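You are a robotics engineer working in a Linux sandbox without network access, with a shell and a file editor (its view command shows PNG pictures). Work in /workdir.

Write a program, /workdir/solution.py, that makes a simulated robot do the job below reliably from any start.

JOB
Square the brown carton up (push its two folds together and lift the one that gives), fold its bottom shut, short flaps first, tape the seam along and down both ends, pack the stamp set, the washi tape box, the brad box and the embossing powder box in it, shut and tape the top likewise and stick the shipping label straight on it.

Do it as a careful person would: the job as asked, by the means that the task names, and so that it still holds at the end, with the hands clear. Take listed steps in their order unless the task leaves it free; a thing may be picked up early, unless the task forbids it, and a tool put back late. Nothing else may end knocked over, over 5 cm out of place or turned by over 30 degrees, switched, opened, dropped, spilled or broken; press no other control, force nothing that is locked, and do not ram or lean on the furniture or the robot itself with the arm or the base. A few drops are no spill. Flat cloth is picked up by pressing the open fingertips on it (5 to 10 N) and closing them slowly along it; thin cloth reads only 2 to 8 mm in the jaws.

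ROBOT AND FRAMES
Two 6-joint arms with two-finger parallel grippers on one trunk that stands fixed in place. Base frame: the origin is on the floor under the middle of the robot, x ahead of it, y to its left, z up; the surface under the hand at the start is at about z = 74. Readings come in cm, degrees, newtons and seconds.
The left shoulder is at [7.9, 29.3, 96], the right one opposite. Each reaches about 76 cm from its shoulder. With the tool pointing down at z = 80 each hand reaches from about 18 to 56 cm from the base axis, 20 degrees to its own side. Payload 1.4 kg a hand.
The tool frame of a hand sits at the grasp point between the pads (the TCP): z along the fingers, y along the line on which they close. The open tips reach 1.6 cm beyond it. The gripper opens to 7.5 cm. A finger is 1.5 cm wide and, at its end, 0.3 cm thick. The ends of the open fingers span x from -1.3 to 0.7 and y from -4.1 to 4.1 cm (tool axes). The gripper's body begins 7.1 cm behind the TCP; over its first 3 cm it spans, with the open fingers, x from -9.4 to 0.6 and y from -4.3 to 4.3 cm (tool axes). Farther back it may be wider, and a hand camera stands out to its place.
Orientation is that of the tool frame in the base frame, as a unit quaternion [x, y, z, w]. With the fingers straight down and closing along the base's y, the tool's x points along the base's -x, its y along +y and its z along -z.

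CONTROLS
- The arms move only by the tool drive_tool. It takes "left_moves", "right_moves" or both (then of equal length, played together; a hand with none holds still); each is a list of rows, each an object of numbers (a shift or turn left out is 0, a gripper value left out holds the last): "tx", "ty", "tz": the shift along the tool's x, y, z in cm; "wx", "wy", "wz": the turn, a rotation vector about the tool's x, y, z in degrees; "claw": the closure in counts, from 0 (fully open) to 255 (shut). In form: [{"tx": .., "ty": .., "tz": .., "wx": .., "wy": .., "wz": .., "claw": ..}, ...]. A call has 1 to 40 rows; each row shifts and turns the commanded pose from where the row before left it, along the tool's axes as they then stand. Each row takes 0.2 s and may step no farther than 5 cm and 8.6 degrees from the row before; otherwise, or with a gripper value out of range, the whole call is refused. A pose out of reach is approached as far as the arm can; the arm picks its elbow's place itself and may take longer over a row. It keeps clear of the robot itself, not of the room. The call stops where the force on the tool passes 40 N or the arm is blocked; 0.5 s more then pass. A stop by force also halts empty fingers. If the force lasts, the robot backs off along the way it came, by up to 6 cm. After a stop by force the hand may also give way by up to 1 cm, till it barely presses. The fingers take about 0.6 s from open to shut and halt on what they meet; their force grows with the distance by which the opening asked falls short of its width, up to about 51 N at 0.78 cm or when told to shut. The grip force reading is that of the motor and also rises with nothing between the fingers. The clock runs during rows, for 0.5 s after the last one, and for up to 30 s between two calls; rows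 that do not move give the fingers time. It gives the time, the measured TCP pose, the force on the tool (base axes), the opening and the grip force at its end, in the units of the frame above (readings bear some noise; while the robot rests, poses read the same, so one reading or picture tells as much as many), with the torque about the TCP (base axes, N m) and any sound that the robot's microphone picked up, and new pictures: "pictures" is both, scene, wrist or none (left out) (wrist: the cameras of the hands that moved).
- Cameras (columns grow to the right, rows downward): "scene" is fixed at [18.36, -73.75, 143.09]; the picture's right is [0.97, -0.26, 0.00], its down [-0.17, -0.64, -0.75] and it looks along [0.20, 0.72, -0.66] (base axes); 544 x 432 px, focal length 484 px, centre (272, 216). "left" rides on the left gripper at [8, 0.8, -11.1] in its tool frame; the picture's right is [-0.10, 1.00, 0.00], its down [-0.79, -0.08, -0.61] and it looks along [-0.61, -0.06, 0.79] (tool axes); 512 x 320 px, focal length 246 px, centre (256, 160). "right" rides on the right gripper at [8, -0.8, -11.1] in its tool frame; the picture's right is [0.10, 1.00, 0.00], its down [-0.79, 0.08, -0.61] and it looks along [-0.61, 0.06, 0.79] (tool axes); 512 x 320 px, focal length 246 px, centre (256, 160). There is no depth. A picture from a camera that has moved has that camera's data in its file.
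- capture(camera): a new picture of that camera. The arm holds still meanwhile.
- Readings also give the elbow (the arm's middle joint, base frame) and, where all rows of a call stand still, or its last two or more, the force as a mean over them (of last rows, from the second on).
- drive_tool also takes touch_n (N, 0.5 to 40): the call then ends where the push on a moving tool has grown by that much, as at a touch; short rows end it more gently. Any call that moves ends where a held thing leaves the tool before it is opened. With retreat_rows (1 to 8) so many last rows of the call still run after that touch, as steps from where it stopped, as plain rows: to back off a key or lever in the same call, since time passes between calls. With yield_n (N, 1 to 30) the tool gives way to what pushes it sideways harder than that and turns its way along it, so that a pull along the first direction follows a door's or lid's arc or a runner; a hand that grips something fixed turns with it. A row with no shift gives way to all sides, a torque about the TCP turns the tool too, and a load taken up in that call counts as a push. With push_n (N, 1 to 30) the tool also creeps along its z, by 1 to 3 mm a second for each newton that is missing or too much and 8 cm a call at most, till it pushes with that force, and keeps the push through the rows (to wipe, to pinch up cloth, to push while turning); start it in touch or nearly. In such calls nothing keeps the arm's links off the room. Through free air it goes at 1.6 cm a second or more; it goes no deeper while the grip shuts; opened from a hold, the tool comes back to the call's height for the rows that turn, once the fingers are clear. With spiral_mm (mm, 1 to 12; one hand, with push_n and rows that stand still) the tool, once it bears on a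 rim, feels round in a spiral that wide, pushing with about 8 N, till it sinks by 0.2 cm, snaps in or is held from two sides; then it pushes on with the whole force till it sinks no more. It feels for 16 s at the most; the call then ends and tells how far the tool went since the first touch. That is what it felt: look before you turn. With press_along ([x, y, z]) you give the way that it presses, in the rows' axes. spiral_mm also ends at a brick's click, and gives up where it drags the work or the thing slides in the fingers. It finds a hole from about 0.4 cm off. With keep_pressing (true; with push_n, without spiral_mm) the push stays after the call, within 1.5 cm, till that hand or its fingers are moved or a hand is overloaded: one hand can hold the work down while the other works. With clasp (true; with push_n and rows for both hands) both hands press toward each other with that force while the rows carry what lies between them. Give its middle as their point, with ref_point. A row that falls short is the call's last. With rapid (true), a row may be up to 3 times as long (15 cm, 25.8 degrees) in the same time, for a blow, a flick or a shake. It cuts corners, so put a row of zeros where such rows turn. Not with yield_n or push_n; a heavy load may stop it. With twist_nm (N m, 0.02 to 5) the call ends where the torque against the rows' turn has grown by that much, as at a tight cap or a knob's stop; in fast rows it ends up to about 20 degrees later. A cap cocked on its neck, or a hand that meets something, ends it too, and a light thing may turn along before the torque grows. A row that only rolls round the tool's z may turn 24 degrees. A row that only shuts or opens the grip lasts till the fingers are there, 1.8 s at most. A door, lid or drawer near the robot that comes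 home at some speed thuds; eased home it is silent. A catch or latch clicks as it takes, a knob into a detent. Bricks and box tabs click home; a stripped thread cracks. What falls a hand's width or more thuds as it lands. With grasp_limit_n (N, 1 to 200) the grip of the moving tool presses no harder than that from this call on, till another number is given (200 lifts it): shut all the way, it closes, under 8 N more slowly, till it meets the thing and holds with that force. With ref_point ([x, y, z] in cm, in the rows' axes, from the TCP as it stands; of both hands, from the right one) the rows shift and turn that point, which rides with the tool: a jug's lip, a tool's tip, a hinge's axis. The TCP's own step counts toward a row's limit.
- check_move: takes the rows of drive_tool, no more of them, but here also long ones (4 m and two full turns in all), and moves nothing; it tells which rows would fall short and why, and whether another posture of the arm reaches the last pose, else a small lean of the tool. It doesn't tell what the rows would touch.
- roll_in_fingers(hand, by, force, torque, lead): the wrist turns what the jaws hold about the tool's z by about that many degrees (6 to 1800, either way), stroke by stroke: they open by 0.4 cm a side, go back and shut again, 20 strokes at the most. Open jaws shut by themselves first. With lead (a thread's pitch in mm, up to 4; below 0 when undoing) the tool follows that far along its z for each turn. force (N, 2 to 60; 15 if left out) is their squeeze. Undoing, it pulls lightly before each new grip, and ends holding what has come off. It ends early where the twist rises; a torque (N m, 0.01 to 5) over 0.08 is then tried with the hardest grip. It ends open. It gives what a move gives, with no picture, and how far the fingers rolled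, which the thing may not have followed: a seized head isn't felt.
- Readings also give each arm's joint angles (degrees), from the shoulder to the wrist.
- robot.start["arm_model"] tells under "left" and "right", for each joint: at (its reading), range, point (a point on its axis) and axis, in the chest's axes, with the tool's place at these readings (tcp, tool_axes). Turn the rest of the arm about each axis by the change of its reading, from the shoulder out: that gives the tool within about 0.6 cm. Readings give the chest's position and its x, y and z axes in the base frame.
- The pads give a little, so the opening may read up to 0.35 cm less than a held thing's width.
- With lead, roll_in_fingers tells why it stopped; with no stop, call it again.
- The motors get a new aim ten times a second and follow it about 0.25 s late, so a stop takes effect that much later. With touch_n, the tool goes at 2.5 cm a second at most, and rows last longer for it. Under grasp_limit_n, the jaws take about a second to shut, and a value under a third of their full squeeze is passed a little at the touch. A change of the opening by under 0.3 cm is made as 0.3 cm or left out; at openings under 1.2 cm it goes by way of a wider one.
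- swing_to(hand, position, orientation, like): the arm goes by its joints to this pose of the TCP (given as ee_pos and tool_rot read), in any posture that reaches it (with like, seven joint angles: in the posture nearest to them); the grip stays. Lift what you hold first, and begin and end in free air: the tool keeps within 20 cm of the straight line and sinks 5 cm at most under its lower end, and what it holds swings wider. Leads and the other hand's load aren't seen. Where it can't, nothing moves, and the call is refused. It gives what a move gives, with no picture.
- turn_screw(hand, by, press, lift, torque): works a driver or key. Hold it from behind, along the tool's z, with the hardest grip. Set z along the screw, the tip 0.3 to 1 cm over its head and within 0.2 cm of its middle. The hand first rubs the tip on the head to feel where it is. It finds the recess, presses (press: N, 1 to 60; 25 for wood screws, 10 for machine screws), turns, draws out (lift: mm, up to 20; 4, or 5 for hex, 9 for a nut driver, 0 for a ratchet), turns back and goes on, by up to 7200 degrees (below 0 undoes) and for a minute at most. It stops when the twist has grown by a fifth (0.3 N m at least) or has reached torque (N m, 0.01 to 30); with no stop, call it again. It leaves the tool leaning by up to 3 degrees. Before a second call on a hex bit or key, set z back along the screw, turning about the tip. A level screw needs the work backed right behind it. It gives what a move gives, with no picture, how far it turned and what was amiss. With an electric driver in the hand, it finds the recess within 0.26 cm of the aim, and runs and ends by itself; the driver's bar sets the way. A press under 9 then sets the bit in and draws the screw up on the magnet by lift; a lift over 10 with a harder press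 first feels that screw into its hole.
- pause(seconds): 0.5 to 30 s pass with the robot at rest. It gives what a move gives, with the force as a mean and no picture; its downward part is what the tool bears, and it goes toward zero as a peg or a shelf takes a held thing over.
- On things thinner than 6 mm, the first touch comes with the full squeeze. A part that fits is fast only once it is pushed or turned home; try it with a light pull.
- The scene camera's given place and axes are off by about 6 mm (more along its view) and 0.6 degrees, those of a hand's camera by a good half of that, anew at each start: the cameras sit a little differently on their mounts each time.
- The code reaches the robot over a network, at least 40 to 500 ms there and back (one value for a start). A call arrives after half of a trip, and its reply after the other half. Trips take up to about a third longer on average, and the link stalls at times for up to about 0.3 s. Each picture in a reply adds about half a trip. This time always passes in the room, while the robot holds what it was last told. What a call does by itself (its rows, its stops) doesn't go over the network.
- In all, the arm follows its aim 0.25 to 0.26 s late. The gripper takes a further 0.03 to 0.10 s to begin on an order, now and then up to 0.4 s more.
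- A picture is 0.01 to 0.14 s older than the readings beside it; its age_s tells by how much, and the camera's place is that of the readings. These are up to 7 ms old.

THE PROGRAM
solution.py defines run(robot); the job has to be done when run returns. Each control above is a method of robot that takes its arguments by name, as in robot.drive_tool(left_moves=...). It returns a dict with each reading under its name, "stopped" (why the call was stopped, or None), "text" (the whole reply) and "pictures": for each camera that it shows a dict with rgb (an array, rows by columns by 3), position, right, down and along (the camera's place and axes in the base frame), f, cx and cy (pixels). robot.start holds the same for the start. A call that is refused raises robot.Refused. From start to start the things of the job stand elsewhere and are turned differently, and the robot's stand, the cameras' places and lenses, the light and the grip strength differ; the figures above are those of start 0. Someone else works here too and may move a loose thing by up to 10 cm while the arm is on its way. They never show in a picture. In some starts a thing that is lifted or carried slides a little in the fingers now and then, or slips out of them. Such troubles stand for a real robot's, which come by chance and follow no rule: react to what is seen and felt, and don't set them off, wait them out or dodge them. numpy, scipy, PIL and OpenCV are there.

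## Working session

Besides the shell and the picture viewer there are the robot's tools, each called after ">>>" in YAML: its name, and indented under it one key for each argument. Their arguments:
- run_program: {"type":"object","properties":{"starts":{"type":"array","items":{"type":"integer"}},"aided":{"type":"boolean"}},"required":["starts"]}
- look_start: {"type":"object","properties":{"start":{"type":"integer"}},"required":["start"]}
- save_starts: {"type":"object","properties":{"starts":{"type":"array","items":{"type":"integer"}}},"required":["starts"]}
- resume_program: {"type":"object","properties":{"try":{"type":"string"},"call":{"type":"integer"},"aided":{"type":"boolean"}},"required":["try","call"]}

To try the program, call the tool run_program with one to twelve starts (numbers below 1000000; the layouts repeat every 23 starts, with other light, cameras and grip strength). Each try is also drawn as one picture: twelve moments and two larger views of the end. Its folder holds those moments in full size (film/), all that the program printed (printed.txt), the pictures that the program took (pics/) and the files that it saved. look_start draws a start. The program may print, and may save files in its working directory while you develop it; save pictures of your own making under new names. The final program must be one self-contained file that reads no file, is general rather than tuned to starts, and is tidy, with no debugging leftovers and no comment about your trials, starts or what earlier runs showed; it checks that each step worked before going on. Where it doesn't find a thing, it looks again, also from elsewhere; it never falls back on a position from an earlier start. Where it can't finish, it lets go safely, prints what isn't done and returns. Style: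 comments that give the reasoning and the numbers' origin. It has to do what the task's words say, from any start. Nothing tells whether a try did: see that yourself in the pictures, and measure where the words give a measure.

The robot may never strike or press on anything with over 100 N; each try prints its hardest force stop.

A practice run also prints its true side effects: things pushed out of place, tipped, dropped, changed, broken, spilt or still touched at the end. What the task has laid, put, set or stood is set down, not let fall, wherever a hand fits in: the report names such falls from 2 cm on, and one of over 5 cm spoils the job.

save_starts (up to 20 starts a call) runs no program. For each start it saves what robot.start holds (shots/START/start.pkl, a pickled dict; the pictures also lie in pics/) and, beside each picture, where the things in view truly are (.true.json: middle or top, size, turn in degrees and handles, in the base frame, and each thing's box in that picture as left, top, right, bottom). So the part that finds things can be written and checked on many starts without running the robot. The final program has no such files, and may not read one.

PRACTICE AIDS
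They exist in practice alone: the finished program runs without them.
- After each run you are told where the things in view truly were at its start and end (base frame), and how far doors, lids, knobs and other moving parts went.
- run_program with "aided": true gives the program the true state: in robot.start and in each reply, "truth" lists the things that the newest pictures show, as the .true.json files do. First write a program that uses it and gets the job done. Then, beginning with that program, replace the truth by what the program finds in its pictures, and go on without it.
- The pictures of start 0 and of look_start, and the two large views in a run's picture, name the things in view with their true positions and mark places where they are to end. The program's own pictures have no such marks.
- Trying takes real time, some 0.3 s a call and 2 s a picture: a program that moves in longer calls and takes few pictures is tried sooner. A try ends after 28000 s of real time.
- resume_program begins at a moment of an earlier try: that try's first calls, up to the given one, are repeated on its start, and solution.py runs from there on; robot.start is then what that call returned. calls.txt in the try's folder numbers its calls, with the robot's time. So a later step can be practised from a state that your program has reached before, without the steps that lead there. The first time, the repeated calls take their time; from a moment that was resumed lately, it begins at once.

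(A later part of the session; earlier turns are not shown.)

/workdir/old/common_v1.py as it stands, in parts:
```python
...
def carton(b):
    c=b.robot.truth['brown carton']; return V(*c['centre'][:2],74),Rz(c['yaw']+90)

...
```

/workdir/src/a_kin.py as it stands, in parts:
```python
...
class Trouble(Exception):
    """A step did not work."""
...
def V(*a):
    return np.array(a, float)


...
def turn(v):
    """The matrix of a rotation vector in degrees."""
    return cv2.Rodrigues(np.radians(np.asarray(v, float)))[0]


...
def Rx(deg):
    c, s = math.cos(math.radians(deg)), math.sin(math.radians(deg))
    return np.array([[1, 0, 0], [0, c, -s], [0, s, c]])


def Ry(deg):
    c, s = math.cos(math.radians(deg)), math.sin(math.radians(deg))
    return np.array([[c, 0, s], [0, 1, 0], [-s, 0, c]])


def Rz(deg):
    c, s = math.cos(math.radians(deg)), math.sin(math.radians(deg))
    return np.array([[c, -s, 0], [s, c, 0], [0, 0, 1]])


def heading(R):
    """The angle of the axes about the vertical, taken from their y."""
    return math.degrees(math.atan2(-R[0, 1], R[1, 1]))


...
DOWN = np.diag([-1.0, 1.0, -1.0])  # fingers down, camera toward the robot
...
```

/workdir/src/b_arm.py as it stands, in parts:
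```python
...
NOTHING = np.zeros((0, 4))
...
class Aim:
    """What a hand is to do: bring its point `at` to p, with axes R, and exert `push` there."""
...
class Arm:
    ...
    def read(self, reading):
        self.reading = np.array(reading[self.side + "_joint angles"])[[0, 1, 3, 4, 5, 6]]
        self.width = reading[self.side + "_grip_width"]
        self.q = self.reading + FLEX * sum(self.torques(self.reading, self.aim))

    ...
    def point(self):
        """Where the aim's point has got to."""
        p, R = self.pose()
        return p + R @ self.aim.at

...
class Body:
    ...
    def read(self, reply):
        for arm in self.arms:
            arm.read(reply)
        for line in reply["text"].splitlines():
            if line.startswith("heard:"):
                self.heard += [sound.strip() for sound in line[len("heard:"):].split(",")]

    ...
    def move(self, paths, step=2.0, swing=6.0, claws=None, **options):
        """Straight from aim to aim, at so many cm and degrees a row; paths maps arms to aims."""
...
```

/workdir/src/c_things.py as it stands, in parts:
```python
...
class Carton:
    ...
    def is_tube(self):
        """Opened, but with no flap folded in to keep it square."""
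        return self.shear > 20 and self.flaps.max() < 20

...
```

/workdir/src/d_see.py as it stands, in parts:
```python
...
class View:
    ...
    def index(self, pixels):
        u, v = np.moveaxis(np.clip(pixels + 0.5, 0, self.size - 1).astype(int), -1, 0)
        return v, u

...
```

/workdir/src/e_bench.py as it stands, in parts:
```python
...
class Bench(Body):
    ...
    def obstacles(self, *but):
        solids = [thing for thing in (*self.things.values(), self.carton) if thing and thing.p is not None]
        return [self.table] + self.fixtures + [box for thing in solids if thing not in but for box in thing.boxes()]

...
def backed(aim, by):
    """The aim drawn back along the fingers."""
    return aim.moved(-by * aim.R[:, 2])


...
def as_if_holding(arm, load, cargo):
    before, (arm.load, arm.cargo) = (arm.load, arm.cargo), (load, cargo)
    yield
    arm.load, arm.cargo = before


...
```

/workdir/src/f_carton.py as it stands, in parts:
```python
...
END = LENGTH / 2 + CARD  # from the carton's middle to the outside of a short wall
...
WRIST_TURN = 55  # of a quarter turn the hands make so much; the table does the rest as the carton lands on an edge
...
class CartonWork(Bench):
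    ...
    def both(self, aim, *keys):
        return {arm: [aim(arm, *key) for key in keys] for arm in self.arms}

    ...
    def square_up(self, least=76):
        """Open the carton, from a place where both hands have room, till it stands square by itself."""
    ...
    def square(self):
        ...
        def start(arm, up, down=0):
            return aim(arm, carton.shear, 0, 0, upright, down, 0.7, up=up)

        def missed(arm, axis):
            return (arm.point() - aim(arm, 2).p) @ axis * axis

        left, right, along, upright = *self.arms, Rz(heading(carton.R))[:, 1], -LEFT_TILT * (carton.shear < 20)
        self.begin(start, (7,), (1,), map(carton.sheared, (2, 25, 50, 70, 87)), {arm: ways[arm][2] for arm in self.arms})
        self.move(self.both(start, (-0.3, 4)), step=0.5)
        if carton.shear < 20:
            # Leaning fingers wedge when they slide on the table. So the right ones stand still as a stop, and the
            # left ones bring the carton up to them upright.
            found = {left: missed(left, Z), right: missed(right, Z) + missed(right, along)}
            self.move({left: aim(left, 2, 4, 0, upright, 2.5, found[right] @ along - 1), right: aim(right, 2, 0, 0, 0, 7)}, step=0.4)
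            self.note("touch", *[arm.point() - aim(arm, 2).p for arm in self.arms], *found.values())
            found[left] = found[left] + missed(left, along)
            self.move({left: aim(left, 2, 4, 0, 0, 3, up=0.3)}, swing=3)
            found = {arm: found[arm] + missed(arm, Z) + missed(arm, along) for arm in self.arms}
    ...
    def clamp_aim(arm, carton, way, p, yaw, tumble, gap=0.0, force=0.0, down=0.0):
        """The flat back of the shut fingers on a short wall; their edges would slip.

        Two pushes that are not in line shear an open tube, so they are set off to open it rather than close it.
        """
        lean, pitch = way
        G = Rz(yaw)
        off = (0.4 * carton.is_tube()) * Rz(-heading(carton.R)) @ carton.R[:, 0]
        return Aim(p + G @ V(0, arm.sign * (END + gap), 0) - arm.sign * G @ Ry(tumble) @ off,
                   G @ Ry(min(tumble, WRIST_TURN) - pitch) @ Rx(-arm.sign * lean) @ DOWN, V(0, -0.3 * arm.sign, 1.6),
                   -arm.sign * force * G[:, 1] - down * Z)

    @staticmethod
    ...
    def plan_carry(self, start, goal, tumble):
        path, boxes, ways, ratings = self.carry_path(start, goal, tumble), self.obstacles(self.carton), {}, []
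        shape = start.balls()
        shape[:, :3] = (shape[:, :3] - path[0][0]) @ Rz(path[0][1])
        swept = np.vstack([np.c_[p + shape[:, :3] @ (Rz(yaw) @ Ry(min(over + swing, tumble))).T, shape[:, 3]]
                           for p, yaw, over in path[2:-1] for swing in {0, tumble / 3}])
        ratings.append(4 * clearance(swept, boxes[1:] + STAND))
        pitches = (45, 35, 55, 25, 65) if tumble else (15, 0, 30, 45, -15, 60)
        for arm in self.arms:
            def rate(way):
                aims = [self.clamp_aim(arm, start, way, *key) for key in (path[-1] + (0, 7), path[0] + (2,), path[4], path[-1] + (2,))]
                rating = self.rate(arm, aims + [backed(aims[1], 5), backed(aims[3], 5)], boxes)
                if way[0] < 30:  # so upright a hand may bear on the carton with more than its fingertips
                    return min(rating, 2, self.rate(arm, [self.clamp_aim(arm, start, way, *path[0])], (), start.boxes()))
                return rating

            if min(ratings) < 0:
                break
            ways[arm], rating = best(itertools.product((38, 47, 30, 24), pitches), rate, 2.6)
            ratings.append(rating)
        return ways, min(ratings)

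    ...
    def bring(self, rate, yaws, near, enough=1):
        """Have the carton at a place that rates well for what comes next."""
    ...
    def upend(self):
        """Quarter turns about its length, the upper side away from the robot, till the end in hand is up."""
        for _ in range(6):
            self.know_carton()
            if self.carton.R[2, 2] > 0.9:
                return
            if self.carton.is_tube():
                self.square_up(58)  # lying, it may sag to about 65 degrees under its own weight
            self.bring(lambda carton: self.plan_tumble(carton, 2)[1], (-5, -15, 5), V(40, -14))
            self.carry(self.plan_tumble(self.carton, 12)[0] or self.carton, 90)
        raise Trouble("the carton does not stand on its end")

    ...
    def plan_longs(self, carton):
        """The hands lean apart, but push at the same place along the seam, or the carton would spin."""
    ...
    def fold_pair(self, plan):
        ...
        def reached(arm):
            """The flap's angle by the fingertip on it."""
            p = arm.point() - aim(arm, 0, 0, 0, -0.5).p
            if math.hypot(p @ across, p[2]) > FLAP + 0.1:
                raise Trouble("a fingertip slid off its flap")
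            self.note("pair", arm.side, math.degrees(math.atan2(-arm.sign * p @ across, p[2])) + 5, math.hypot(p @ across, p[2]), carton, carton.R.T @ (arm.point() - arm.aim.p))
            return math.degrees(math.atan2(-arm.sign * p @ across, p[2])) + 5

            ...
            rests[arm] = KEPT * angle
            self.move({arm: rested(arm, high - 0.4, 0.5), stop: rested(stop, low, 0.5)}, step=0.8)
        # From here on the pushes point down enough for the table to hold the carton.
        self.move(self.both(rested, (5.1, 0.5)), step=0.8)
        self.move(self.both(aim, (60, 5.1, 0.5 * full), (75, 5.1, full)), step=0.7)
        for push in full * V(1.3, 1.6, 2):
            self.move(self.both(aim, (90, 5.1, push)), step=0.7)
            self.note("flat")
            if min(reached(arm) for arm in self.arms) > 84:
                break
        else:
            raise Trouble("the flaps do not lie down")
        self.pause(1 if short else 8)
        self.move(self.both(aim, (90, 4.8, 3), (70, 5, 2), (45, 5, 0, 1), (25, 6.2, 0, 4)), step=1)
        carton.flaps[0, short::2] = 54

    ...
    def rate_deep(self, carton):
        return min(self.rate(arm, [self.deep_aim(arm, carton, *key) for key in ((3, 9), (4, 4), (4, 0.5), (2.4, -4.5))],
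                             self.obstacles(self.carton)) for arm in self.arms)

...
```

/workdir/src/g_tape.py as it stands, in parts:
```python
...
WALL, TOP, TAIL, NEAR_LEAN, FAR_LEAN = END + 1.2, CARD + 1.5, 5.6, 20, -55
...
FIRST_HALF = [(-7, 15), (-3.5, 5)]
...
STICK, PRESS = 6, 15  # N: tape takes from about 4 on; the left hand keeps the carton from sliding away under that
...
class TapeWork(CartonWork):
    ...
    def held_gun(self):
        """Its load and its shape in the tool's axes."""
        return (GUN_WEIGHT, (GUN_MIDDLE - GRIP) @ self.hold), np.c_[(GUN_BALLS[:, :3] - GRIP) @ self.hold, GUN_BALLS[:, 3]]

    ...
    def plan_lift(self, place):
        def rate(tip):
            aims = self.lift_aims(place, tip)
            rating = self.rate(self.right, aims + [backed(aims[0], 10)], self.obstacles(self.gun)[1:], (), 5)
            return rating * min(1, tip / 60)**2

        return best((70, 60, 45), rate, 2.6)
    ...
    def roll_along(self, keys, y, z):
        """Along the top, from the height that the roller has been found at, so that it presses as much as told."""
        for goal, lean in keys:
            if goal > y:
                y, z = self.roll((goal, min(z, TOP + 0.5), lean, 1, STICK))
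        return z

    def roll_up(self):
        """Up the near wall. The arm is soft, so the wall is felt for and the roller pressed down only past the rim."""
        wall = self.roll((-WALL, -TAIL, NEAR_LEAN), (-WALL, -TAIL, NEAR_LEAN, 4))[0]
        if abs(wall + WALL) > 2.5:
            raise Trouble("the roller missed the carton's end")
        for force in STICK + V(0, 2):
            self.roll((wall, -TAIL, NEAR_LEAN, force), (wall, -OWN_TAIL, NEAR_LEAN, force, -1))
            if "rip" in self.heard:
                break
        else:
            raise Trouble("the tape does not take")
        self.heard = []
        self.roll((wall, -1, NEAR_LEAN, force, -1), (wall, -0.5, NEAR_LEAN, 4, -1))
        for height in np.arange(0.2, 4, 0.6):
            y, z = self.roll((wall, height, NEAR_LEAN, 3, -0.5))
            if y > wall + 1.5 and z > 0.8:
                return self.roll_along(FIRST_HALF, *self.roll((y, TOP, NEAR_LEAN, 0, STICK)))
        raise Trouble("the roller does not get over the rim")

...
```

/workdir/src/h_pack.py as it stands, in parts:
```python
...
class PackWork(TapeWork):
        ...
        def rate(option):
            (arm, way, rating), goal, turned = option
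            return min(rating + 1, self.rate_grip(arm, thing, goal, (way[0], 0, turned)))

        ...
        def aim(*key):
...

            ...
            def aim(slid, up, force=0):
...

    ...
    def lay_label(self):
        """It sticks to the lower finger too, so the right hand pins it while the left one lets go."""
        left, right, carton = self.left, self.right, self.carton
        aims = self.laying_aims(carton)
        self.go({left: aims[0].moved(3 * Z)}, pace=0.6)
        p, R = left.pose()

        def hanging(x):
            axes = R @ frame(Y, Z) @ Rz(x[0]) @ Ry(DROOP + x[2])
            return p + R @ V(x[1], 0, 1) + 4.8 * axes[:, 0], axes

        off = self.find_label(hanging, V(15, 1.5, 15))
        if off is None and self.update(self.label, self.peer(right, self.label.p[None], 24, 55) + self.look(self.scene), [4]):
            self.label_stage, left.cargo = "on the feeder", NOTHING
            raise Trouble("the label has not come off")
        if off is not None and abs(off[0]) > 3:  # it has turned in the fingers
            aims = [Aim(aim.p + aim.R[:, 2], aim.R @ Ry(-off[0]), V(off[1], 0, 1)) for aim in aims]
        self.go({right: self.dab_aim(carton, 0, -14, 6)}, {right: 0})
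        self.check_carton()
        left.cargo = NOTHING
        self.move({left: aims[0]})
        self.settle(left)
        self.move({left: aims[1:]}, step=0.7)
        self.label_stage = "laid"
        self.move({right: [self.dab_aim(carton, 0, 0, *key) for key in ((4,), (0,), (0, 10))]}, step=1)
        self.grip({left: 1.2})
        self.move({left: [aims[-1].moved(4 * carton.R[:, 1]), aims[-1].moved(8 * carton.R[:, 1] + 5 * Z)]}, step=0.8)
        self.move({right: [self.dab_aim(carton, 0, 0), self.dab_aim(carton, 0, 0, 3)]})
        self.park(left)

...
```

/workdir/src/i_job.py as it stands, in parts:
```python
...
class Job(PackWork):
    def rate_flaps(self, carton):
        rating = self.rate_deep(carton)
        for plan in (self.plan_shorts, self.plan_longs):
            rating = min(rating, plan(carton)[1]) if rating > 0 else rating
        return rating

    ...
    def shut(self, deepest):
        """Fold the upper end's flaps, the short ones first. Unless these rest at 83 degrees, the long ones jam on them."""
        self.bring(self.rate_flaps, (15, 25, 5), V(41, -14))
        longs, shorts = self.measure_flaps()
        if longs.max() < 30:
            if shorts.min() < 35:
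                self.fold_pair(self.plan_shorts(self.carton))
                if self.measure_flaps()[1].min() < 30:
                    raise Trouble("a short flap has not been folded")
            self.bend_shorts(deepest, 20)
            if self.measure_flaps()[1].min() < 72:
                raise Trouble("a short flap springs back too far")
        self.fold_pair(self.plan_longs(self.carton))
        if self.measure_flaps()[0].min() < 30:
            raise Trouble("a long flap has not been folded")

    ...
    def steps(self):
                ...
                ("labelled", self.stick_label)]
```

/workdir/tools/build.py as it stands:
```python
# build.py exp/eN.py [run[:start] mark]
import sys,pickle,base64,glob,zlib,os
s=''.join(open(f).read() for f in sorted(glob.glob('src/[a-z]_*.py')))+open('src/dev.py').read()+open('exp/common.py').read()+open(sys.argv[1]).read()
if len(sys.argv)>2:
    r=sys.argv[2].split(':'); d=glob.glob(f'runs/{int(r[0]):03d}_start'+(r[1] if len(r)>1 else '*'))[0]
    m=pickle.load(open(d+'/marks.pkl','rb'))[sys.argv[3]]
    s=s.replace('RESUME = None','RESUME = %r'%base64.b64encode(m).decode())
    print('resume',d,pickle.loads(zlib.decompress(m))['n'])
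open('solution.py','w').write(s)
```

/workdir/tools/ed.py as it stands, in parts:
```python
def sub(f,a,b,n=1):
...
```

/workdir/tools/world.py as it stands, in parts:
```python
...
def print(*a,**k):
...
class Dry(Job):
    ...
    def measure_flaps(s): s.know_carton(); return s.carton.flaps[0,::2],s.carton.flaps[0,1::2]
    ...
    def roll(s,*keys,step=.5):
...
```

```bash
cd /workdir && cat > /tmp/e.py <<'E'
exec(open('tools/ed.py').read())
f='src/h_pack.py'
sub(f,"if off is not None and abs(off[0]) > 3:  # it has turned in the fingers","if off is not None and abs(off[0]) > 9:  # it has turned in the fingers; its droop alone can look like 5 degrees")
f='src/g_tape.py'
sub(f,'''            rating = self.rate(self.right, aims + [backed(aims[0], 10)], self.obstacles(self.gun)[1:], (), 5)
            return rating * min(1, tip / 60)**2
''','''            boxes = self.obstacles(self.gun)[1:]
            with as_if_holding(self.right, self.held_gun()[0], NOTHING):
                rating = self.rate(self.right, aims[1:], boxes, (), 5)
            return min(rating, self.rate(self.right, [aims[0], backed(aims[0], 10)], boxes, (), 5)) * min(1, tip / 60)**2
''')
sub(f,'''                y, z = self.roll((goal, min(z, TOP + 0.5), lean, 1, STICK))
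        return z
''','''                y, z = self.roll((goal, min(z, TOP + 0.5), lean, 1, STICK))
                if y < goal - 2 or z < 0.3 and y < 8:
                    raise Trouble("the roller does not run along the top")
        return z
''')
sub(f,'''        for height in np.arange(0.2, 4, 0.6):
            y, z = self.roll((wall, height, NEAR_LEAN, 3, -0.5))
            if y > wall + 1.5 and z > 0.8:
                return self.roll_along(FIRST_HALF, *self.roll((y, TOP, NEAR_LEAN, 0, STICK)))
''','''        y = wall
        for height in np.arange(0.2, 4, 0.6):
            y, z = self.roll((max(wall, y - 1.2), height, NEAR_LEAN, 3, -0.5))
            if y > wall + 2.4 and z > 0.8:  # its axle is a whole radius past the rim
                return self.roll_along(FIRST_HALF, *self.roll((y, TOP, NEAR_LEAN, 0.5, STICK)))
''')
f='src/f_carton.py'
sub(f,'''        self.move(self.both(start, (-0.3, 4)), step=0.5)
''','''        ups = dict.fromkeys(self.arms, 1)
        for _ in range(4):  # along their length the fingers are stiff, so each hand sinks only till it touches
            ups = {arm: up - 0.35 * (arm.point()[2] < arm.aim.p[2] + 0.35) for arm, up in ups.items()}
            self.move({arm: start(arm, up) for arm, up in ups.items()})
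        self.move({arm: start(arm, up, 4) for arm, up in ups.items()})
''')
sub(f,'''        """The flat back of the shut fingers on a short wall; their edges would slip.

        Two pushes that are not in line shear an open tube, so they are set off to open it rather than close it.
        """
        lean, pitch = way
        G = Rz(yaw)
        off = (0.4 * carton.is_tube()) * Rz(-heading(carton.R)) @ carton.R[:, 0]
        return Aim(p + G @ V(0, arm.sign * (END + gap), 0) - arm.sign * G @ Ry(tumble) @ off,
                   G @ Ry(min(tumble, WRIST_TURN) - pitch) @ Rx(-arm.sign * lean) @ DOWN, V(0, -0.3 * arm.sign, 1.6),
                   -arm.sign * force * G[:, 1] - down * Z)
''','''        """The flat back of the shut fingers on a short wall; their edges, and their ends from 45 degrees on, would slip.

        Two pushes that are not in line shear an open tube, so they are set off to open it rather than close it.
        """
        lean, pitch = way
        G = Rz(yaw)
        axes = G @ Ry(tumble) @ Rz(-heading(carton.R)) @ carton.R
        R = turn(min(carton.shear - 87, 0) * axes[:, 2]) @ G @ Ry(min(tumble, WRIST_TURN) - pitch) @ Rx(-arm.sign * lean) @ DOWN
        return Aim(p + arm.sign * axes @ V(-0.4 * carton.is_tube(), END + gap, 0), R, V(0, -0.3 * arm.sign, 1.6),
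                   -arm.sign * force * G[:, 1] - down * Z)
''')
sub(f,"itertools.product((38, 47, 30, 24), pitches)","itertools.product((38, 30, 24), pitches)")
sub(f,"                self.square_up(58)  # lying, it may sag to about 65 degrees under its own weight\n","                self.square_up(70)  # lying, it sags under its own weight\n")
sub(f,'''            if min(reached(arm) for arm in self.arms) > 84:
                break
        else:
            raise Trouble("the flaps do not lie down")
''','''            if min(reached(arm) for arm in self.arms) > 84:
                break
        if min(reached(arm) for arm in self.arms) < 72:
            raise Trouble("the flaps do not lie down")
''')
f='src/i_job.py'
sub(f,'''        rating = self.rate_deep(carton)
        for plan in (self.plan_shorts, self.plan_longs):
''','''        if carton.flaps[0, ::2].max() >= 30:
            return self.plan_longs(carton)[1]
        rating = self.rate_deep(carton)
        for plan in (self.plan_shorts, self.plan_longs):
''')
sub(f,'''        self.bring(self.rate_flaps, (15, 25, 5), V(41, -14))
        longs, shorts''','''        if self.measure_flaps()[0].min() > 40:
            return
        self.bring(self.rate_flaps, (15, 25, 5), V(41, -14))
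        longs, shorts''')
E
python /tmp/e.py; cat > exp/full.py <<'E'
QUIET=()
def main(b):
    steps(b)
E
cat > tools/brief.sh <<'E'
#!/bin/bash
# brief.sh run:start [from-mark]  -- the log without routine lines
/workdir/tools/out.sh $1 ${3:-200} | awk -v m="MARK $2" '$2==""||index($0,m){f=1} f' | grep -v "rip'\]$\|carried\|clamp\| seize \|^ *[~^]*$\|^  File\|^    \|^#[0-9]* \(pair\|roll\|press\|heard\|bare\|ways\|touch\|flat\|check\|lift\|up\|confirm\|drag\|shorts\) " | sed 's/   real [0-9]* s cpu [0-9]* //; s/ \[0.0 0.0 0.0 0.0\]//; s/(the readings are.*//; s/\.0\b//g'
E
grep -n "def heading" -A6 src/a_kin.py; export OMP_NUM_THREADS=1 OPENBLAS_NUM_THREADS=1; nproc; (time timeout 570 python tools/world.py all) > /tmp/world.txt 2>&1; cut -c1-200 /tmp/world.txt | tail -40
```

```text
87:def heading(R):
88-    """The angle of the axes about the vertical, taken from their y."""
89-    return math.degrees(math.atan2(-R[0, 1], R[1, 1]))
90-
91-
92-def frame(z, x):
93-    """Axes with z as given and x as near to the given one as can be."""
1
0 BAD 9s calls 244 rows 1966 pics 74 | drag C(38,-18,-10) | bring -1.4 C(42,-14,-5) 2.7 | bring -55.2 C(40,-14,15) 2.7 | bring -1.1 C(42,-18,35) 2.2 | AGAIN the roller does not get over the rim | FAIL
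1 BAD 9s calls 233 rows 1922 pics 69 | bring -0.4 C(42,-16,-5) 2.5 | bring -59.3 C(40,-14,15) 2.7 | bring -1.1 C(42,-18,35) 2.2 | AGAIN the roller does not get over the rim | FAIL taped1: the roller d
2 BAD 13s calls 244 rows 2076 pics 74 | drag C(32,-18,0) | bring -3.0 C(38,-30,-5) 1.4 | bring -52.8 C(38,-14,15) 3.0 | bring -2.0 C(42,-20,35) 2.9 | AGAIN the roller does not get over the rim | FAIL 
3 BAD 13s calls 245 rows 1985 pics 72 | AGAIN no room at the carton's folds | drag C(34,-14,-0) | bring -0.3 C(38,-18,5) 2.5 | bring -11.4 C(42,-18,35) 2.2 | AGAIN the roller does not get over the rim
4 BAD 14s calls 223 rows 1903 pics 64 | bring -34.5 C(46,-18,15) 1.7 | bring -11.1 C(48,-18,35) 2.1 | AGAIN the roller does not get over the rim | FAIL taped1: the roller does not get over the rim ['r
5 BAD 12s calls 244 rows 2044 pics 74 | drag C(36,-28,-0) | bring -1.1 C(42,-22,-5) 2.6 | bring -34.5 C(42,-20,15) 2.5 | bring -8.9 C(42,-22,35) 3.3 | AGAIN the roller does not get over the rim | FAIL
6 BAD 10s calls 232 rows 1918 pics 69 | bring -8.6 C(42,-16,-5) 2.5 | bring -59.3 C(40,-14,15) 2.7 | bring -1.1 C(42,-18,35) 2.2 | AGAIN the roller does not get over the rim | FAIL taped1: the roller 
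7 BAD 10s calls 233 rows 1912 pics 69 | bring 0.3 C(42,-16,-5) 2.5 | bring -59.3 C(40,-14,15) 2.7 | bring -1.1 C(42,-18,35) 2.2 | AGAIN the roller does not get over the rim | FAIL taped1: the roller d
8 BAD 11s calls 244 rows 2033 pics 74 | drag C(40,-26,-10) | bring -1.5 C(42,-20,-5) 3.2 | bring -13.6 C(42,-20,15) 2.5 | bring -8.9 C(42,-20,35) 2.9 | AGAIN the roller does not get over the rim | FAI
9 BAD 10s calls 234 rows 1920 pics 69 | drag C(42,-26,-0) | bring -47.0 C(44,-18,15) 2.3 | bring -11.2 C(44,-18,35) 2.7 | AGAIN the roller does not get over the rim | FAIL taped1: the roller does not 
10 BAD 9s calls 223 rows 1883 pics 64 | bring -34.5 C(42,-14,15) 3.2 | bring -0.2 C(42,-18,35) 2.2 | AGAIN the roller does not get over the rim | FAIL taped1: the roller does not get over the rim ['re
11 BAD 10s calls 233 rows 2051 pics 69 | bring -0.3 C(42,-18,-5) 3.2 | bring -64.1 C(42,-14,15) 3.2 | bring -0.2 C(42,-18,35) 2.2 | AGAIN the roller does not get over the rim | FAIL taped1: the roller
12 BAD 9s calls 232 rows 1925 pics 69 | bring -1.1 C(42,-18,-5) 2.6 | bring -64.1 C(40,-16,15) 3.3 | bring -0.9 C(42,-18,35) 2.2 | AGAIN the roller does not get over the rim | FAIL taped1: the roller 
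13 BAD 9s calls 232 rows 1903 pics 69 | bring -1.4 C(42,-14,-5) 2.7 | bring -55.2 C(40,-14,15) 2.7 | bring -1.1 C(42,-18,35) 2.2 | AGAIN the roller does not get over the rim | FAIL taped1: the roller 
14 BAD 8s calls 223 rows 1944 pics 64 | !!margin right 0.6 square_up.square.move | !!margin right 0.6 peer.go.travel | bring -39.6 C(40,-18,15) 3.1 | bring -0.4 C(42,-20,35) 2.9 | AGAIN the roller doe
15 BAD 8s calls 223 rows 1872 pics 64 | bring -68.8 C(42,-14,15) 3.2 | bring -0.2 C(42,-18,35) 2.2 | AGAIN the roller does not get over the rim | FAIL taped1: the roller does not get over the rim ['re
16 BAD 10s calls 233 rows 1974 pics 69 | bring -5.3 C(42,-18,-5) 2.8 | bring -64.1 C(42,-14,15) 3.2 | bring -0.2 C(42,-18,35) 2.2 | AGAIN the roller does not get over the rim | FAIL taped1: the roller
17 BAD 8s calls 223 rows 1885 pics 64 | bring -18.8 C(42,-14,15) 3.2 | bring -0.2 C(42,-18,35) 2.2 | AGAIN the roller does not get over the rim | FAIL taped1: the roller does not get over the rim ['re
18 BAD 9s calls 223 rows 1968 pics 64 | bring -37.3 C(40,-18,15) 3.1 | bring -0.4 C(42,-18,35) 2.2 | AGAIN the roller does not get over the rim | FAIL taped1: the roller does not get over the rim ['re
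19 BAD 11s calls 244 rows 1990 pics 74 | drag C(38,-24,-0) | bring -0.8 C(42,-18,-5) 3.2 | bring -64.1 C(42,-16,15) 3.0 | bring -10.7 C(42,-18,35) 2.2 | AGAIN the roller does not get over the rim | FA
20 BAD 9s calls 223 rows 1881 pics 64 | bring -74.9 C(42,-14,15) 3.2 | bring -0.2 C(42,-18,35) 2.2 | AGAIN the roller does not get over the rim | FAIL taped1: the roller does not get over the rim ['re
21 BAD 9s calls 213 rows 1905 pics 59 | bring -36.6 C(42,-18,35) 2.2 | AGAIN the roller does not get over the rim | FAIL taped1: the roller does not get over the rim ['retry', 'tape', 'lay_strip', 'ro
22 BAD 10s calls 223 rows 1864 pics 64 | bring -69.2 C(42,-14,15) 3.2 | bring -0.2 C(42,-18,35) 2.2 | AGAIN the roller does not get over the rim | FAIL taped1: the roller does not get over the rim ['r

real	1m59.379s
user	3m48.402s
sys	0m0.165s
```

```bash
cd /workdir && cat tools/world.py; which python; python -c "import os;print(os.cpu_count())"
```

```text
# planning-only dry run over layouts: world.py 0-22 [from_step] [-v]
exec(open('/workdir/tools/lib.py').read())
import sys
LAY=json.load(open('/workdir/tools/layouts.json')); VERB='-v' in sys.argv
def fmt(a):
    if isinstance(a,Carton): return 'C(%.0f,%.0f,%.0f)'%(*a.p[:2],heading(a.R))
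    if isinstance(a,Thing): return a.name[:5]
    if isinstance(a,(float,np.floating)): return '%.1f'%a
    if isinstance(a,np.ndarray): return str(np.round(a,1).tolist())
    if isinstance(a,(tuple,list)): return '('+' '.join(map(fmt,a))+')'
    return str(a)
SHOW=os.environ.get('SHOW','bring').split(',')
class Rb:
    def pause(s,**k): pass
class FV:
    def shows(s,*a): return V(1)
def print(*a,**k):
    if a and a[0]=='Trying again:': B.out.append('AGAIN %s'%a[1])
    else: __import__('builtins').print(*a,**k)
class Dry(Job):
    def note(s,*a):
        if a[0] in SHOW or VERB: s.out.append(' '.join(map(fmt,a)))
    def survey(s):
        L=s.L
        for k,x in L['things'].items(): t=s.things[k]; t.p,t.R=t.on_table(V(*x))
        if s.label.R[0,0]<0: s.label.R=s.label.R@Rz(180)
        s.gun.p,s.gun.R=s.gun.on_table(V(37.4+L['dx'],-46.9+L['dy'],10))
        s.carton=Carton(O,Ry(-90),2).placed(L['flat'][:2],L['flat'][2]); s.fixtures=[]
        s.near_edge=16+L['dx']
        s.fixtures=[Box(V(L['leaf'],-18.4+L['dy'],TABLE)+share*V(14.6,0,26.5)+10*X,np.eye(3),(21,43,3.4)) for share in np.linspace(.06,.95,8)]
        s.park(*s.arms,claws=dict.fromkeys(s.arms,0))
    def look(s,*c): s.pics+=len(c); return []
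    def watch(s,t,arm): s.peer(arm,t.p[None],24,38)
    def watch_carton(s,*arms,views=()):
        if not views:
            for a in arms: s.peer(a,s.carton.corners(),30,48)
        s.watched=[1]; s.doubts=[]; return []
    def pause(s,t): pass
    def measure_flaps(s): s.know_carton(); return s.carton.flaps[0,::2],s.carton.flaps[0,1::2]
    def in_carton(s,t): return True
    def bare_spots(s,*a): return 0
    def look(s,*c): s.pics+=len(c); return [FV()] if traceback.extract_stack()[-2].name=='peel_label' else []
    def roll(s,*keys,step=.5):
        y,z=Job.roll(s,*keys,step=step); s.heard.append('rip')
        if keys[-1][2]==NEAR_LEAN and z>.5 and y<-11: return y+2,1.6
        if y>10.5 and z>1: return 11.6,0
        return y,z
    def find_label(s,pose,spread):
        p,R=pose(O); n=s.pics; s.peer(s.right, p + s.label.parts[0][1] @ R.T, 22, 38, unit(-R[:, 2] - Z), 0.3)
        if s.pics==n: s.out.append('NO LABEL VIEW')
        return O
    def check_carton(s): s.pics+=3
    def confirm(s,t,a): s.expect=HANDLE_WIDTH if t is s.gun else 0 if t is s.label else t.solids[0][1][1]
    def measure_gun(s,v): pass
    def drag(s,g): s.out.append('drag '+fmt(g)); Job.drag(s,g)
    def play(s,poses,claws=None,**k):
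        s.calls+=1; s.rows+=len(next(iter(poses.values())))
        for arm,P in poses.items():
            m=min(min((q-Q_LOW).min(),(Q_HIGH-q).min(),8*sp) for q,sp in (inverse(arm.sign,*x) for x in P))
            if m<1.05: s.out.append('!!margin %s %.1f %s'%(arm.side,m,'.'.join(f.name for f in traceback.extract_stack()[-5:-2])))
            arm.q=arm.joints(arm.aim)[0]; arm.reading=arm.q.copy()
            if claws and arm in claws:
                arm.width=claws[arm] or s.expect*(traceback.extract_stack()[-3].name=='seize')
        r=s.room({a:a.q for a in poses},s.fixtures)
        if r<0.3: s.out.append('!!room %.1f %s'%(r,'.'.join(f.name for f in traceback.extract_stack()[-5:-2])))
def mk(n):
    global B
    r=Rb(); r.start=pickle.load(open(f'/workdir/shots/{n}/start.pkl','rb')); b=Dry(r); b.L=LAY[str(n)]; b.out=[]; b.calls=b.rows=b.pics=b.expect=0; B=b
    return b
def empty():
    b=mk(13); b.survey(); b.fixtures=[]; b.carton=None
    for t in b.things.values(): t.p=None
    return b
def grid(f,yaws,xs=range(50,29,-2),ys=range(-2,-31,-2)):
    print('   '+'  '.join(('yaw %d'%a).ljust(len(ys)) for a in yaws),' y',ys[0],'..',ys[-1])
    for x in xs:
        print(x,'  '.join(''.join('.' if r<0 else str(int(r)) for r in (f(x,y,a) for y in ys)) for a in yaws))
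def go(n):
    b=mk(n)
    t0=time.time(); ok=True
    for name,step in b.steps():
        t=time.time()
        try: b.retry(step,3)
        except Trouble as e: b.out.append('FAIL %s: %s %s'%(name,e,[f.name for f in traceback.extract_tb(e.__traceback__)[1:]])); ok=False; break
        except Exception: b.out.append(traceback.format_exc()[-260:]); ok=False; break
        if time.time()-t>8: b.out.append('%s %.0fs'%(name,time.time()-t))
        if name==STOP: break
    return '%d %s %.0fs calls %d rows %d pics %d | '%(n,'ok' if ok else 'BAD',time.time()-t0,b.calls,b.rows,b.pics)+' | '.join(dict.fromkeys(b.out))
STOP=([a for a in sys.argv[2:] if a[0]!='-']+[None])[0]
if __name__=='__main__':
    from multiprocessing import Pool
    ns=list(range(23)) if sys.argv[1]=='all' else list(map(int,sys.argv[1].split(',')))
    with Pool(2) as p:
        for o in p.imap(go,ns): print(o,flush=True)
/bin/python
2
```

```bash
cd /workdir && sed -i 's/return y+2,1.6/return y+2.6,1.6/' tools/world.py && export OMP_NUM_THREADS=1 OPENBLAS_NUM_THREADS=1 && (SHOW=pull nohup python tools/world.py all > /tmp/world.txt 2>&1 &) ; python tools/build.py exp/full.py
```

```text
(no output)
```

>>> run_program:
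  starts: [1,4,6,7]
  aided: true

```text
start 1: the program ran to its end; ended at 1898 s after 866 calls; force stops 0; side effects: none; picture: runs/107_start1/film.png
truly, at the start (base frame, cm): brown carton middle [38.0, -20.5, 74.2], turned -72.0 degrees; stamp set middle [32.2, -0.2, 75.5], turned 12.0 degrees; brown carton inside top [34.0, -21.8, 81.3], turned -72.0 degrees; washi tape box middle [27.1, 8.6, 75.9], turned -94.0 degrees; brad box middle [42.7, 0.9, 75.2], turned 5.0 degrees; embossing powder box middle [33.9, 9.1, 75.7], turned -98.0 degrees; shipping label middle [51.1, 5.9, 81.5], turned -92.0 degrees; brown carton left bottom flap middle [29.4, -20.1, 74.8], turned to 0.0 degrees (shut 90.0, open 0.0); brown carton front bottom flap middle [30.0, -23.1, 74.2], turned to 0.0 degrees (shut 90.0, open 0.0); brown carton left wall middle [37.1, -17.7, 74.8], turned to 2.0 degrees (shut 90.0, open 0.0); brown carton back bottom flap middle [34.3, -36.4, 75.1], turned to 0.0 degrees (shut 90.0, open 0.0); brown carton left top flap middle [44.7, -15.2, 74.8], turned to 0.0 degrees (shut 90.0, open 0.0); brown carton back wall middle [42.2, -33.9, 75.1], turned to 178.0 degrees (shut 90.0, open 0.0); brown carton front top flap middle [46.0, -18.0, 74.2], turned to 0.0 degrees (shut 90.0, open 0.0); brown carton right bottom flap middle [35.6, -39.2, 74.4], turned to -0.0 degrees (shut 90.0, open 0.0); label feeder middle [53.7, 5.8, 77.7], turned -92.0 degrees
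truly, at the end (base frame, cm): brown carton middle [49.4, -18.5, 79.0], turned -53.0 degrees; shipping label middle [43.6, -23.1, 84.0], turned -144.0 degrees; brown carton back top flap middle [40.7, -25.0, 83.8], turned to 90.2 degrees (shut 90.0, open 0.0); brown carton left top flap middle [39.6, -17.5, 83.1], turned to 95.8 degrees (shut 90.0, open 0.0); brown carton front top flap middle [46.5, -20.6, 83.8], turned to 90.3 degrees (shut 90.0, open 0.0); brown carton right top flap middle [47.6, -28.1, 83.4], turned to 90.0 degrees (shut 90.0, open 0.0); brown carton back wall middle [37.9, -27.1, 79.0], turned to 90.0 degrees (shut 90.0, open 0.0); brown carton left wall middle [37.5, -14.7, 79.0], turned to 90.0 degrees (shut 90.0, open 0.0); brown carton right wall middle [49.7, -31.0, 79.0], turned to 90.0 degrees (shut 90.0, open 0.0); red tape gun middle [42.3, -52.2, 76.9], turned 9.0 degrees; carton leaflet middle [70.5, -24.7, 87.3], turned -92.0 degrees; label feeder middle [53.7, 5.8, 77.7], turned -92.0 degrees
truly, parts that move: brown carton left bottom flap turns from 90 (shut) to 0 (open) degrees: 0 at the start, 0 to 158 on the way, 89.7 at the end; brown carton front bottom flap turns from 90 (shut) to 0 (open) degrees: 0 at the start, -4 to 90.9 on the way, 90 at the end; brown carton left wall turns from 90 (shut) to 0 (open) degrees: 2 at the start, 2 to 135 on the way, 90 at the end; brown carton back bottom flap turns from 90 (shut) to 0 (open) degrees: 0 at the start, -5.5 to 90.9 on the way, 90 at the end; brown carton left top flap turns from 90 (shut) to 0 (open) degrees: 0 at the start, -52.5 to 158.4 on the way, 95.8 at the end; brown carton back wall turns from 90 (shut) to 0 (open) degrees: 178 at the start, 45 to 178 on the way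, 90 at the end; brown carton front top flap turns from 90 (shut) to 0 (open) degrees: 0 at the start, -2.3 to 90.4 on the way, 90.3 at the end; brown carton right bottom flap turns from 90 (shut) to 0 (open) degrees: -0 at the start, -0 to 162.2 on the way, 89.7 at the end
recover in washi # 481
recover in taped2 # 714

start 4: the program ran to its end; ended at 1694 s after 892 calls; force stops 0; side effects: none; picture: runs/107_start4/film.png
truly, at the start (base frame, cm): brown carton middle [47.5, -17.9, 74.2], turned -93.0 degrees; stamp set middle [49.8, 0.1, 75.5], turned 96.0 degrees; brown carton inside top [43.3, -17.7, 81.3], turned -93.0 degrees; washi tape box middle [46.1, 9.4, 75.9], turned -21.0 degrees; brad box middle [59.7, -3.0, 75.2], turned -45.0 degrees; embossing powder box middle [56.8, 10.4, 75.7], turned 0.0 degrees; shipping label middle [71.3, 7.1, 81.5], turned -84.0 degrees; brown carton left bottom flap middle [39.7, -14.5, 74.8], turned to 0.0 degrees (shut 90.0, open 0.0); brown carton front bottom flap middle [39.2, -17.5, 74.2], turned to 0.0 degrees (shut 90.0, open 0.0); brown carton back bottom flap middle [38.5, -31.5, 75.1], turned to 0.0 degrees (shut 90.0, open 0.0); brown carton left wall middle [47.7, -14.9, 74.8], turned to 2.0 degrees (shut 90.0, open 0.0); brown carton back wall middle [46.9, -31.9, 75.1], turned to 178.0 degrees (shut 90.0, open 0.0); brown carton left top flap middle [55.7, -15.3, 74.8], turned to 0.0 degrees (shut 90.0, open 0.0); brown carton front top flap middle [55.9, -18.3, 74.2], turned to 0.0 degrees (shut 90.0, open 0.0); brown carton back top flap middle [55.2, -32.3, 75.1], turned to 0.0 degrees (shut 90.0, open 0.0)
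truly, at the end (base frame, cm): brown carton middle [53.5, -10.0, 79.0], turned -69.0 degrees; stamp set middle [52.6, -16.7, 76.2], turned 106.0 degrees; brad box middle [47.3, -19.6, 75.9], turned -70.0 degrees; shipping label middle [71.3, 7.1, 81.5], turned -84.0 degrees; brown carton back top flap middle [41.4, -14.9, 87.2], turned to 19.9 degrees (shut 90.0, open 0.0); brown carton right top flap middle [49.1, -18.9, 83.7], turned to 85.1 degrees (shut 90.0, open 0.0); brown carton back wall middle [40.2, -15.4, 79.0], turned to 91.5 degrees (shut 90.0, open 0.0); brown carton left top flap middle [44.6, -6.4, 84.0], turned to 79.9 degrees (shut 90.0, open 0.0); brown carton front top flap middle [53.5, -10.0, 87.4], turned to 1.1 degrees (shut 90.0, open 0.0); brown carton right wall middle [50.5, -22.2, 79.0], turned to 88.5 degrees (shut 90.0, open 0.0); brown carton right bottom flap middle [49.1, -18.9, 74.5], turned to 89.7 degrees (shut 90.0, open 0.0); brown carton left wall middle [43.3, -3.2, 79.0], turned to 88.5 degrees (shut 90.0, open 0.0); brown carton front bottom flap middle [50.2, -11.2, 74.2], turned to 90.0 degrees (shut 90.0, open 0.0); red tape gun middle [53.9, -57.6, 76.9], turned 26.0 degrees
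truly, parts that move: brown carton left bottom flap turns from 90 (shut) to 0 (open) degrees: 0 at the start, 0 to 158 on the way, 89.7 at the end; brown carton front bottom flap turns from 90 (shut) to 0 (open) degrees: 0 at the start, -2.5 to 90.5 on the way, 90 at the end; brown carton back bottom flap turns from 90 (shut) to 0 (open) degrees: 0 at the start, -5.6 to 90.5 on the way, 90 at the end; brown carton left wall turns from 90 (shut) to 0 (open) degrees: 2 at the start, 2 to 135 on the way, 88.5 at the end; brown carton back wall turns from 90 (shut) to 0 (open) degrees: 178 at the start, 45 to 178 on the way, 91.5 at the end; brown carton left top flap turns from 90 (shut) to 0 (open) degrees: 0 at the start, -52.5 to 132.6 on the way, 79.9 at the end; brown carton front top flap turns from 90 (shut) to 0 (open) degrees: 0 at the start, -3.9 to 11.1 on the way, 1.1 at the end; brown carton back top flap turns from 90 (shut) to 0 (open) degrees: 0 at the start, -0.6 to 44.8 on the way, 19.9 at the end
recover in taped1 # 371
recover in shut2 # 862
recover in shut2 # 873
recover in shut2 # 881
FAILED 14 he hands have room")
<run_path>.NoRoom: no place for the carton where the hands have room

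start 6: the program ran to its end; ended at 2075 s after 907 calls; force stops 0; side effects: tape gun is still touched; picture: runs/107_start6/film.png
truly, at the start (base frame, cm): brown carton middle [32.3, -4.4, 74.2], turned -80.0 degrees; stamp set middle [53.8, 0.6, 75.5], turned 176.0 degrees; brown carton inside top [28.2, -5.1, 81.3], turned -80.0 degrees; washi tape box middle [29.9, 23.7, 75.9], turned 105.0 degrees; brad box middle [44.7, 15.9, 75.2], turned -120.0 degrees; embossing powder box middle [30.8, 14.1, 75.7], turned 142.0 degrees; shipping label middle [57.8, 22.3, 81.5], turned -94.0 degrees; brown carton left bottom flap middle [23.9, -2.8, 74.8], turned to 0.0 degrees (shut 90.0, open 0.0); brown carton front bottom flap middle [24.1, -5.8, 74.2], turned to 0.0 degrees (shut 90.0, open 0.0); brown carton left wall middle [31.8, -1.4, 74.8], turned to 2.0 degrees (shut 90.0, open 0.0); brown carton back bottom flap middle [26.4, -19.6, 75.1], turned to 0.0 degrees (shut 90.0, open 0.0); brown carton back wall middle [34.7, -18.2, 75.1], turned to 178.0 degrees (shut 90.0, open 0.0); brown carton left top flap middle [39.7, -0.1, 74.8], turned to 0.0 degrees (shut 90.0, open 0.0); brown carton front top flap middle [40.6, -3.0, 74.2], turned to 0.0 degrees (shut 90.0, open 0.0); brown carton right bottom flap middle [27.3, -22.5, 74.4], turned to -0.0 degrees (shut 90.0, open 0.0); brown carton right wall middle [35.2, -21.2, 74.4], turned to 2.0 degrees (shut 90.0, open 0.0)
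truly, at the end (base frame, cm): brown carton middle [47.6, -16.9, 79.0], turned -62.0 degrees; stamp set middle [47.4, -23.8, 76.2], turned 116.0 degrees; embossing powder box middle [43.2, -17.6, 76.3], turned 116.0 degrees; red tape gun middle [56.3, -44.5, 96.4], turned 119.0 degrees; brown carton back top flap middle [37.6, -22.8, 86.0], turned to 52.4 degrees (shut 90.0, open 0.0); brown carton left top flap middle [38.4, -14.6, 83.3], turned to 91.8 degrees (shut 90.0, open 0.0); brown carton front top flap middle [45.1, -18.2, 86.0], turned to 52.5 degrees (shut 90.0, open 0.0); brown carton left wall middle [36.6, -11.5, 79.0], turned to 87.7 degrees (shut 90.0, open 0.0); brown carton back wall middle [35.1, -24.1, 79.0], turned to 92.3 degrees (shut 90.0, open 0.0); brown carton right top flap middle [44.3, -26.4, 83.5], turned to 88.5 degrees (shut 90.0, open 0.0); brown carton right wall middle [46.1, -29.5, 79.0], turned to 87.7 degrees (shut 90.0, open 0.0); purple t-shirt middle [71.4, -76.8, 77.2], its own corners (two of the hem, then the upper outer ends) [[62.5, -79.3, 74.4], [70.8, -80.6, 74.1], [78.8, -83.9, 74.3], [67.7, -68.1, 74.8]], the middle of its top edge [79.4, -72.4, 75.0], 22% lying open; carton leaflet middle [71.9, -7.7, 87.3], turned -90.0 degrees
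truly, parts that move: brown carton left bottom flap turns from 90 (shut) to 0 (open) degrees: 0 at the start, 0 to 156.9 on the way, 89.7 at the end; brown carton front bottom flap turns from 90 (shut) to 0 (open) degrees: 0 at the start, -1.8 to 90.5 on the way, 89.9 at the end; brown carton left wall turns from 90 (shut) to 0 (open) degrees: 2 at the start, 2 to 135 on the way, 87.7 at the end; brown carton back bottom flap turns from 90 (shut) to 0 (open) degrees: 0 at the start, -1.8 to 90.6 on the way, 89.9 at the end; brown carton back wall turns from 90 (shut) to 0 (open) degrees: 178 at the start, 45 to 178 on the way, 92.3 at the end; brown carton left top flap turns from 90 (shut) to 0 (open) degrees: 0 at the start, -57.5 to 152 on the way, 91.8 at the end; brown carton front top flap turns from 90 (shut) to 0 (open) degrees: 0 at the start, -3.9 to 90.3 on the way, 52.5 at the end; brown carton right bottom flap turns from 90 (shut) to 0 (open) degrees: -0 at the start, -0 to 159.7 on the way, 89.7 at the end
recover in shut1 # 178
recover in taped2 # 752
recover in taped2 # 804
recover in taped2 # 855
FAILED 15    raise Trouble("no room for the tape gun")
<run_path>.Trouble: no room for the tape gun

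start 7: the program ran to its end; ended at 1714 s after 843 calls; force stops 0; side effects: none; picture: runs/107_start7/film.png
truly, at the start (base frame, cm): stamp set middle [34.8, 0.9, 75.5], turned -2.0 degrees; brown carton inside top [33.2, -18.5, 81.3], turned -87.0 degrees; washi tape box middle [34.7, 9.6, 75.9], turned 136.0 degrees; brad box middle [50.4, 0.2, 75.2], turned 8.0 degrees; embossing powder box middle [44.7, 10.5, 75.7], turned -57.0 degrees; shipping label middle [61.0, 6.2, 81.5], turned -90.0 degrees; brown carton left bottom flap middle [29.2, -15.8, 74.8], turned to 0.0 degrees (shut 90.0, open 0.0); brown carton front bottom flap middle [29.0, -18.8, 74.2], turned to 0.0 degrees (shut 90.0, open 0.0); brown carton left wall middle [37.2, -15.3, 74.8], turned to 2.0 degrees (shut 90.0, open 0.0); brown carton back bottom flap middle [29.9, -32.8, 75.1], turned to 0.0 degrees (shut 90.0, open 0.0); brown carton left top flap middle [45.2, -14.8, 74.8], turned to 0.0 degrees (shut 90.0, open 0.0); brown carton back wall middle [38.2, -32.3, 75.1], turned to 178.0 degrees (shut 90.0, open 0.0); brown carton front top flap middle [45.8, -17.8, 74.2], turned to 0.0 degrees (shut 90.0, open 0.0); brown carton right bottom flap middle [30.4, -35.7, 74.4], turned to -0.0 degrees (shut 90.0, open 0.0); brown carton right wall middle [38.4, -35.3, 74.4], turned to 2.0 degrees (shut 90.0, open 0.0); brown carton back top flap middle [46.6, -31.8, 75.1], turned to 0.0 degrees (shut 90.0, open 0.0)
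truly, at the end (base frame, cm): brown carton middle [50.2, -17.4, 79.0], turned -57.0 degrees; shipping label middle [44.2, -22.4, 84.0], turned -146.0 degrees; brown carton back top flap middle [41.5, -23.8, 83.8], turned to 90.2 degrees (shut 90.0, open 0.0); brown carton left top flap middle [40.8, -15.9, 83.0], turned to 96.4 degrees (shut 90.0, open 0.0); brown carton front top flap middle [47.2, -19.3, 83.8], turned to 90.3 degrees (shut 90.0, open 0.0); brown carton right top flap middle [47.8, -27.2, 83.4], turned to 90.0 degrees (shut 90.0, open 0.0); brown carton back wall middle [38.5, -25.7, 79.0], turned to 92.8 degrees (shut 90.0, open 0.0); brown carton left wall middle [38.8, -13.0, 79.0], turned to 87.2 degrees (shut 90.0, open 0.0); brown carton right wall middle [49.9, -30.1, 79.0], turned to 87.2 degrees (shut 90.0, open 0.0); red tape gun middle [47.2, -52.2, 76.9], turned 9.0 degrees; carton leaflet middle [75.9, -23.7, 87.3], turned -88.0 degrees; label feeder middle [63.6, 6.2, 77.7], turned -90.0 degrees
truly, parts that move: brown carton left bottom flap turns from 90 (shut) to 0 (open) degrees: 0 at the start, 0 to 157.6 on the way, 89.7 at the end; brown carton front bottom flap turns from 90 (shut) to 0 (open) degrees: 0 at the start, -2.5 to 90.5 on the way, 90 at the end; brown carton left wall turns from 90 (shut) to 0 (open) degrees: 2 at the start, 2 to 135 on the way, 87.2 at the end; brown carton back bottom flap turns from 90 (shut) to 0 (open) degrees: 0 at the start, -3.9 to 90.5 on the way, 90 at the end; brown carton left top flap turns from 90 (shut) to 0 (open) degrees: 0 at the start, -58.2 to 158.9 on the way, 96.4 at the end; brown carton back wall turns from 90 (shut) to 0 (open) degrees: 178 at the start, 45 to 178 on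 the way, 92.8 at the end; brown carton front top flap turns from 90 (shut) to 0 (open) degrees: 0 at the start, -3.3 to 90.4 on the way, 90.3 at the end; brown carton right bottom flap turns from 90 (shut) to 0 (open) degrees: -0 at the start, -0 to 159.3 on the way, 89.7 at the end
recover in brad  # 497
```

```bash
cd /workdir; cut -c1-220 /tmp/world.txt | sed 's/calls.*pics [0-9]*//'
```

```text
0 ok 40s  | drag C(38,-18,-10)
1 ok 42s  | stamp 9s
2 ok 90s  | drag C(32,-18,0) | spread 30s | washi 16s
3 ok 100s  | AGAIN no room at the carton's folds | pull brad  [45.0, -2.9, 77.0] ([5.2, 3.0, 0.0] left (25 0 -90)) 1.9 | drag C(34,-14,-0) | taped1 15s | over 14s | washi 14s | embos 9s | tape
4 ok 86s  | stamp 9s | brad  10s | taped2 14s
5 ok 97s  | drag C(36,-28,-0) | taped1 10s | over 13s | spread 12s | pull brad  [60.1, -11.7, 122.0] ([-6.0, 0.0, 0.0] right (25 0 90)) 2.9 | brad  13s | embos 14s | taped2 8s
6 ok 86s  | shut1 8s | stamp 12s | washi 15s | brad  10s | taped2 16s
7 ok 80s  | shut1 9s | taped1 9s | over 10s | brad  11s | embos 9s | taped2 10s
8 ok 68s  | drag C(40,-26,-10) | stamp 9s | brad  8s | embos 9s | taped2 9s
9 ok 69s  | drag C(42,-26,-0) | shut1 11s | taped1 9s
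10 ok 64s  | washi 9s | brad  11s | embos 9s | taped2 9s
11 ok 60s  | over 12s
12 ok 58s  | shut2 12s | taped2 14s
13 ok 72s  | over 12s | stamp 11s
14 ok 58s  | !!margin right 0.6 square_up.square.move | !!margin right 0.6 peer.go.travel | brad  14s | embos 13s
15 ok 66s  | shut1 9s | pull brad  [66.9, 7.2, 60.0] ([-12.1, 7.0, 0.0] left (40 0 -90)) 2.6 | brad  8s | shut2 8s | taped2 10s | !!room -1.1 lay_label.go.travel
16 ok 48s  | stamp 8s
17 ok 50s  | pull brad  [55.3, 4.6, -163.0] ([-8.7, 5.0, 0.0] left (40 -30 90)) 3.5 | brad  12s
18 ok 36s  | 
19 ok 62s  | drag C(38,-24,-0) | pull brad  [51.6, 3.4, 120.0] ([-6.0, 0.0, 0.0] left (25 0 -90)) 3.9 | !!margin left 0.0 shut.bend_shorts.move | taped2 19s
20 ok 80s  | embos 23s | taped2 14s
21 ok 77s  | stamp 12s | washi 11s | shut2 9s | !!room -1.9 lay_label.go.travel
22 ok 75s  | washi 9s | pull brad  [67.2, 3.9, 111.0] ([-6.0, 0.0, 0.0] left (40 0 -90)) 0.3 | pull brad  [61.2, 3.9, 111.0] ([-6.0, 0.0, 0.0] left (55 -30 -90)) 0.1 | brad  14s
```

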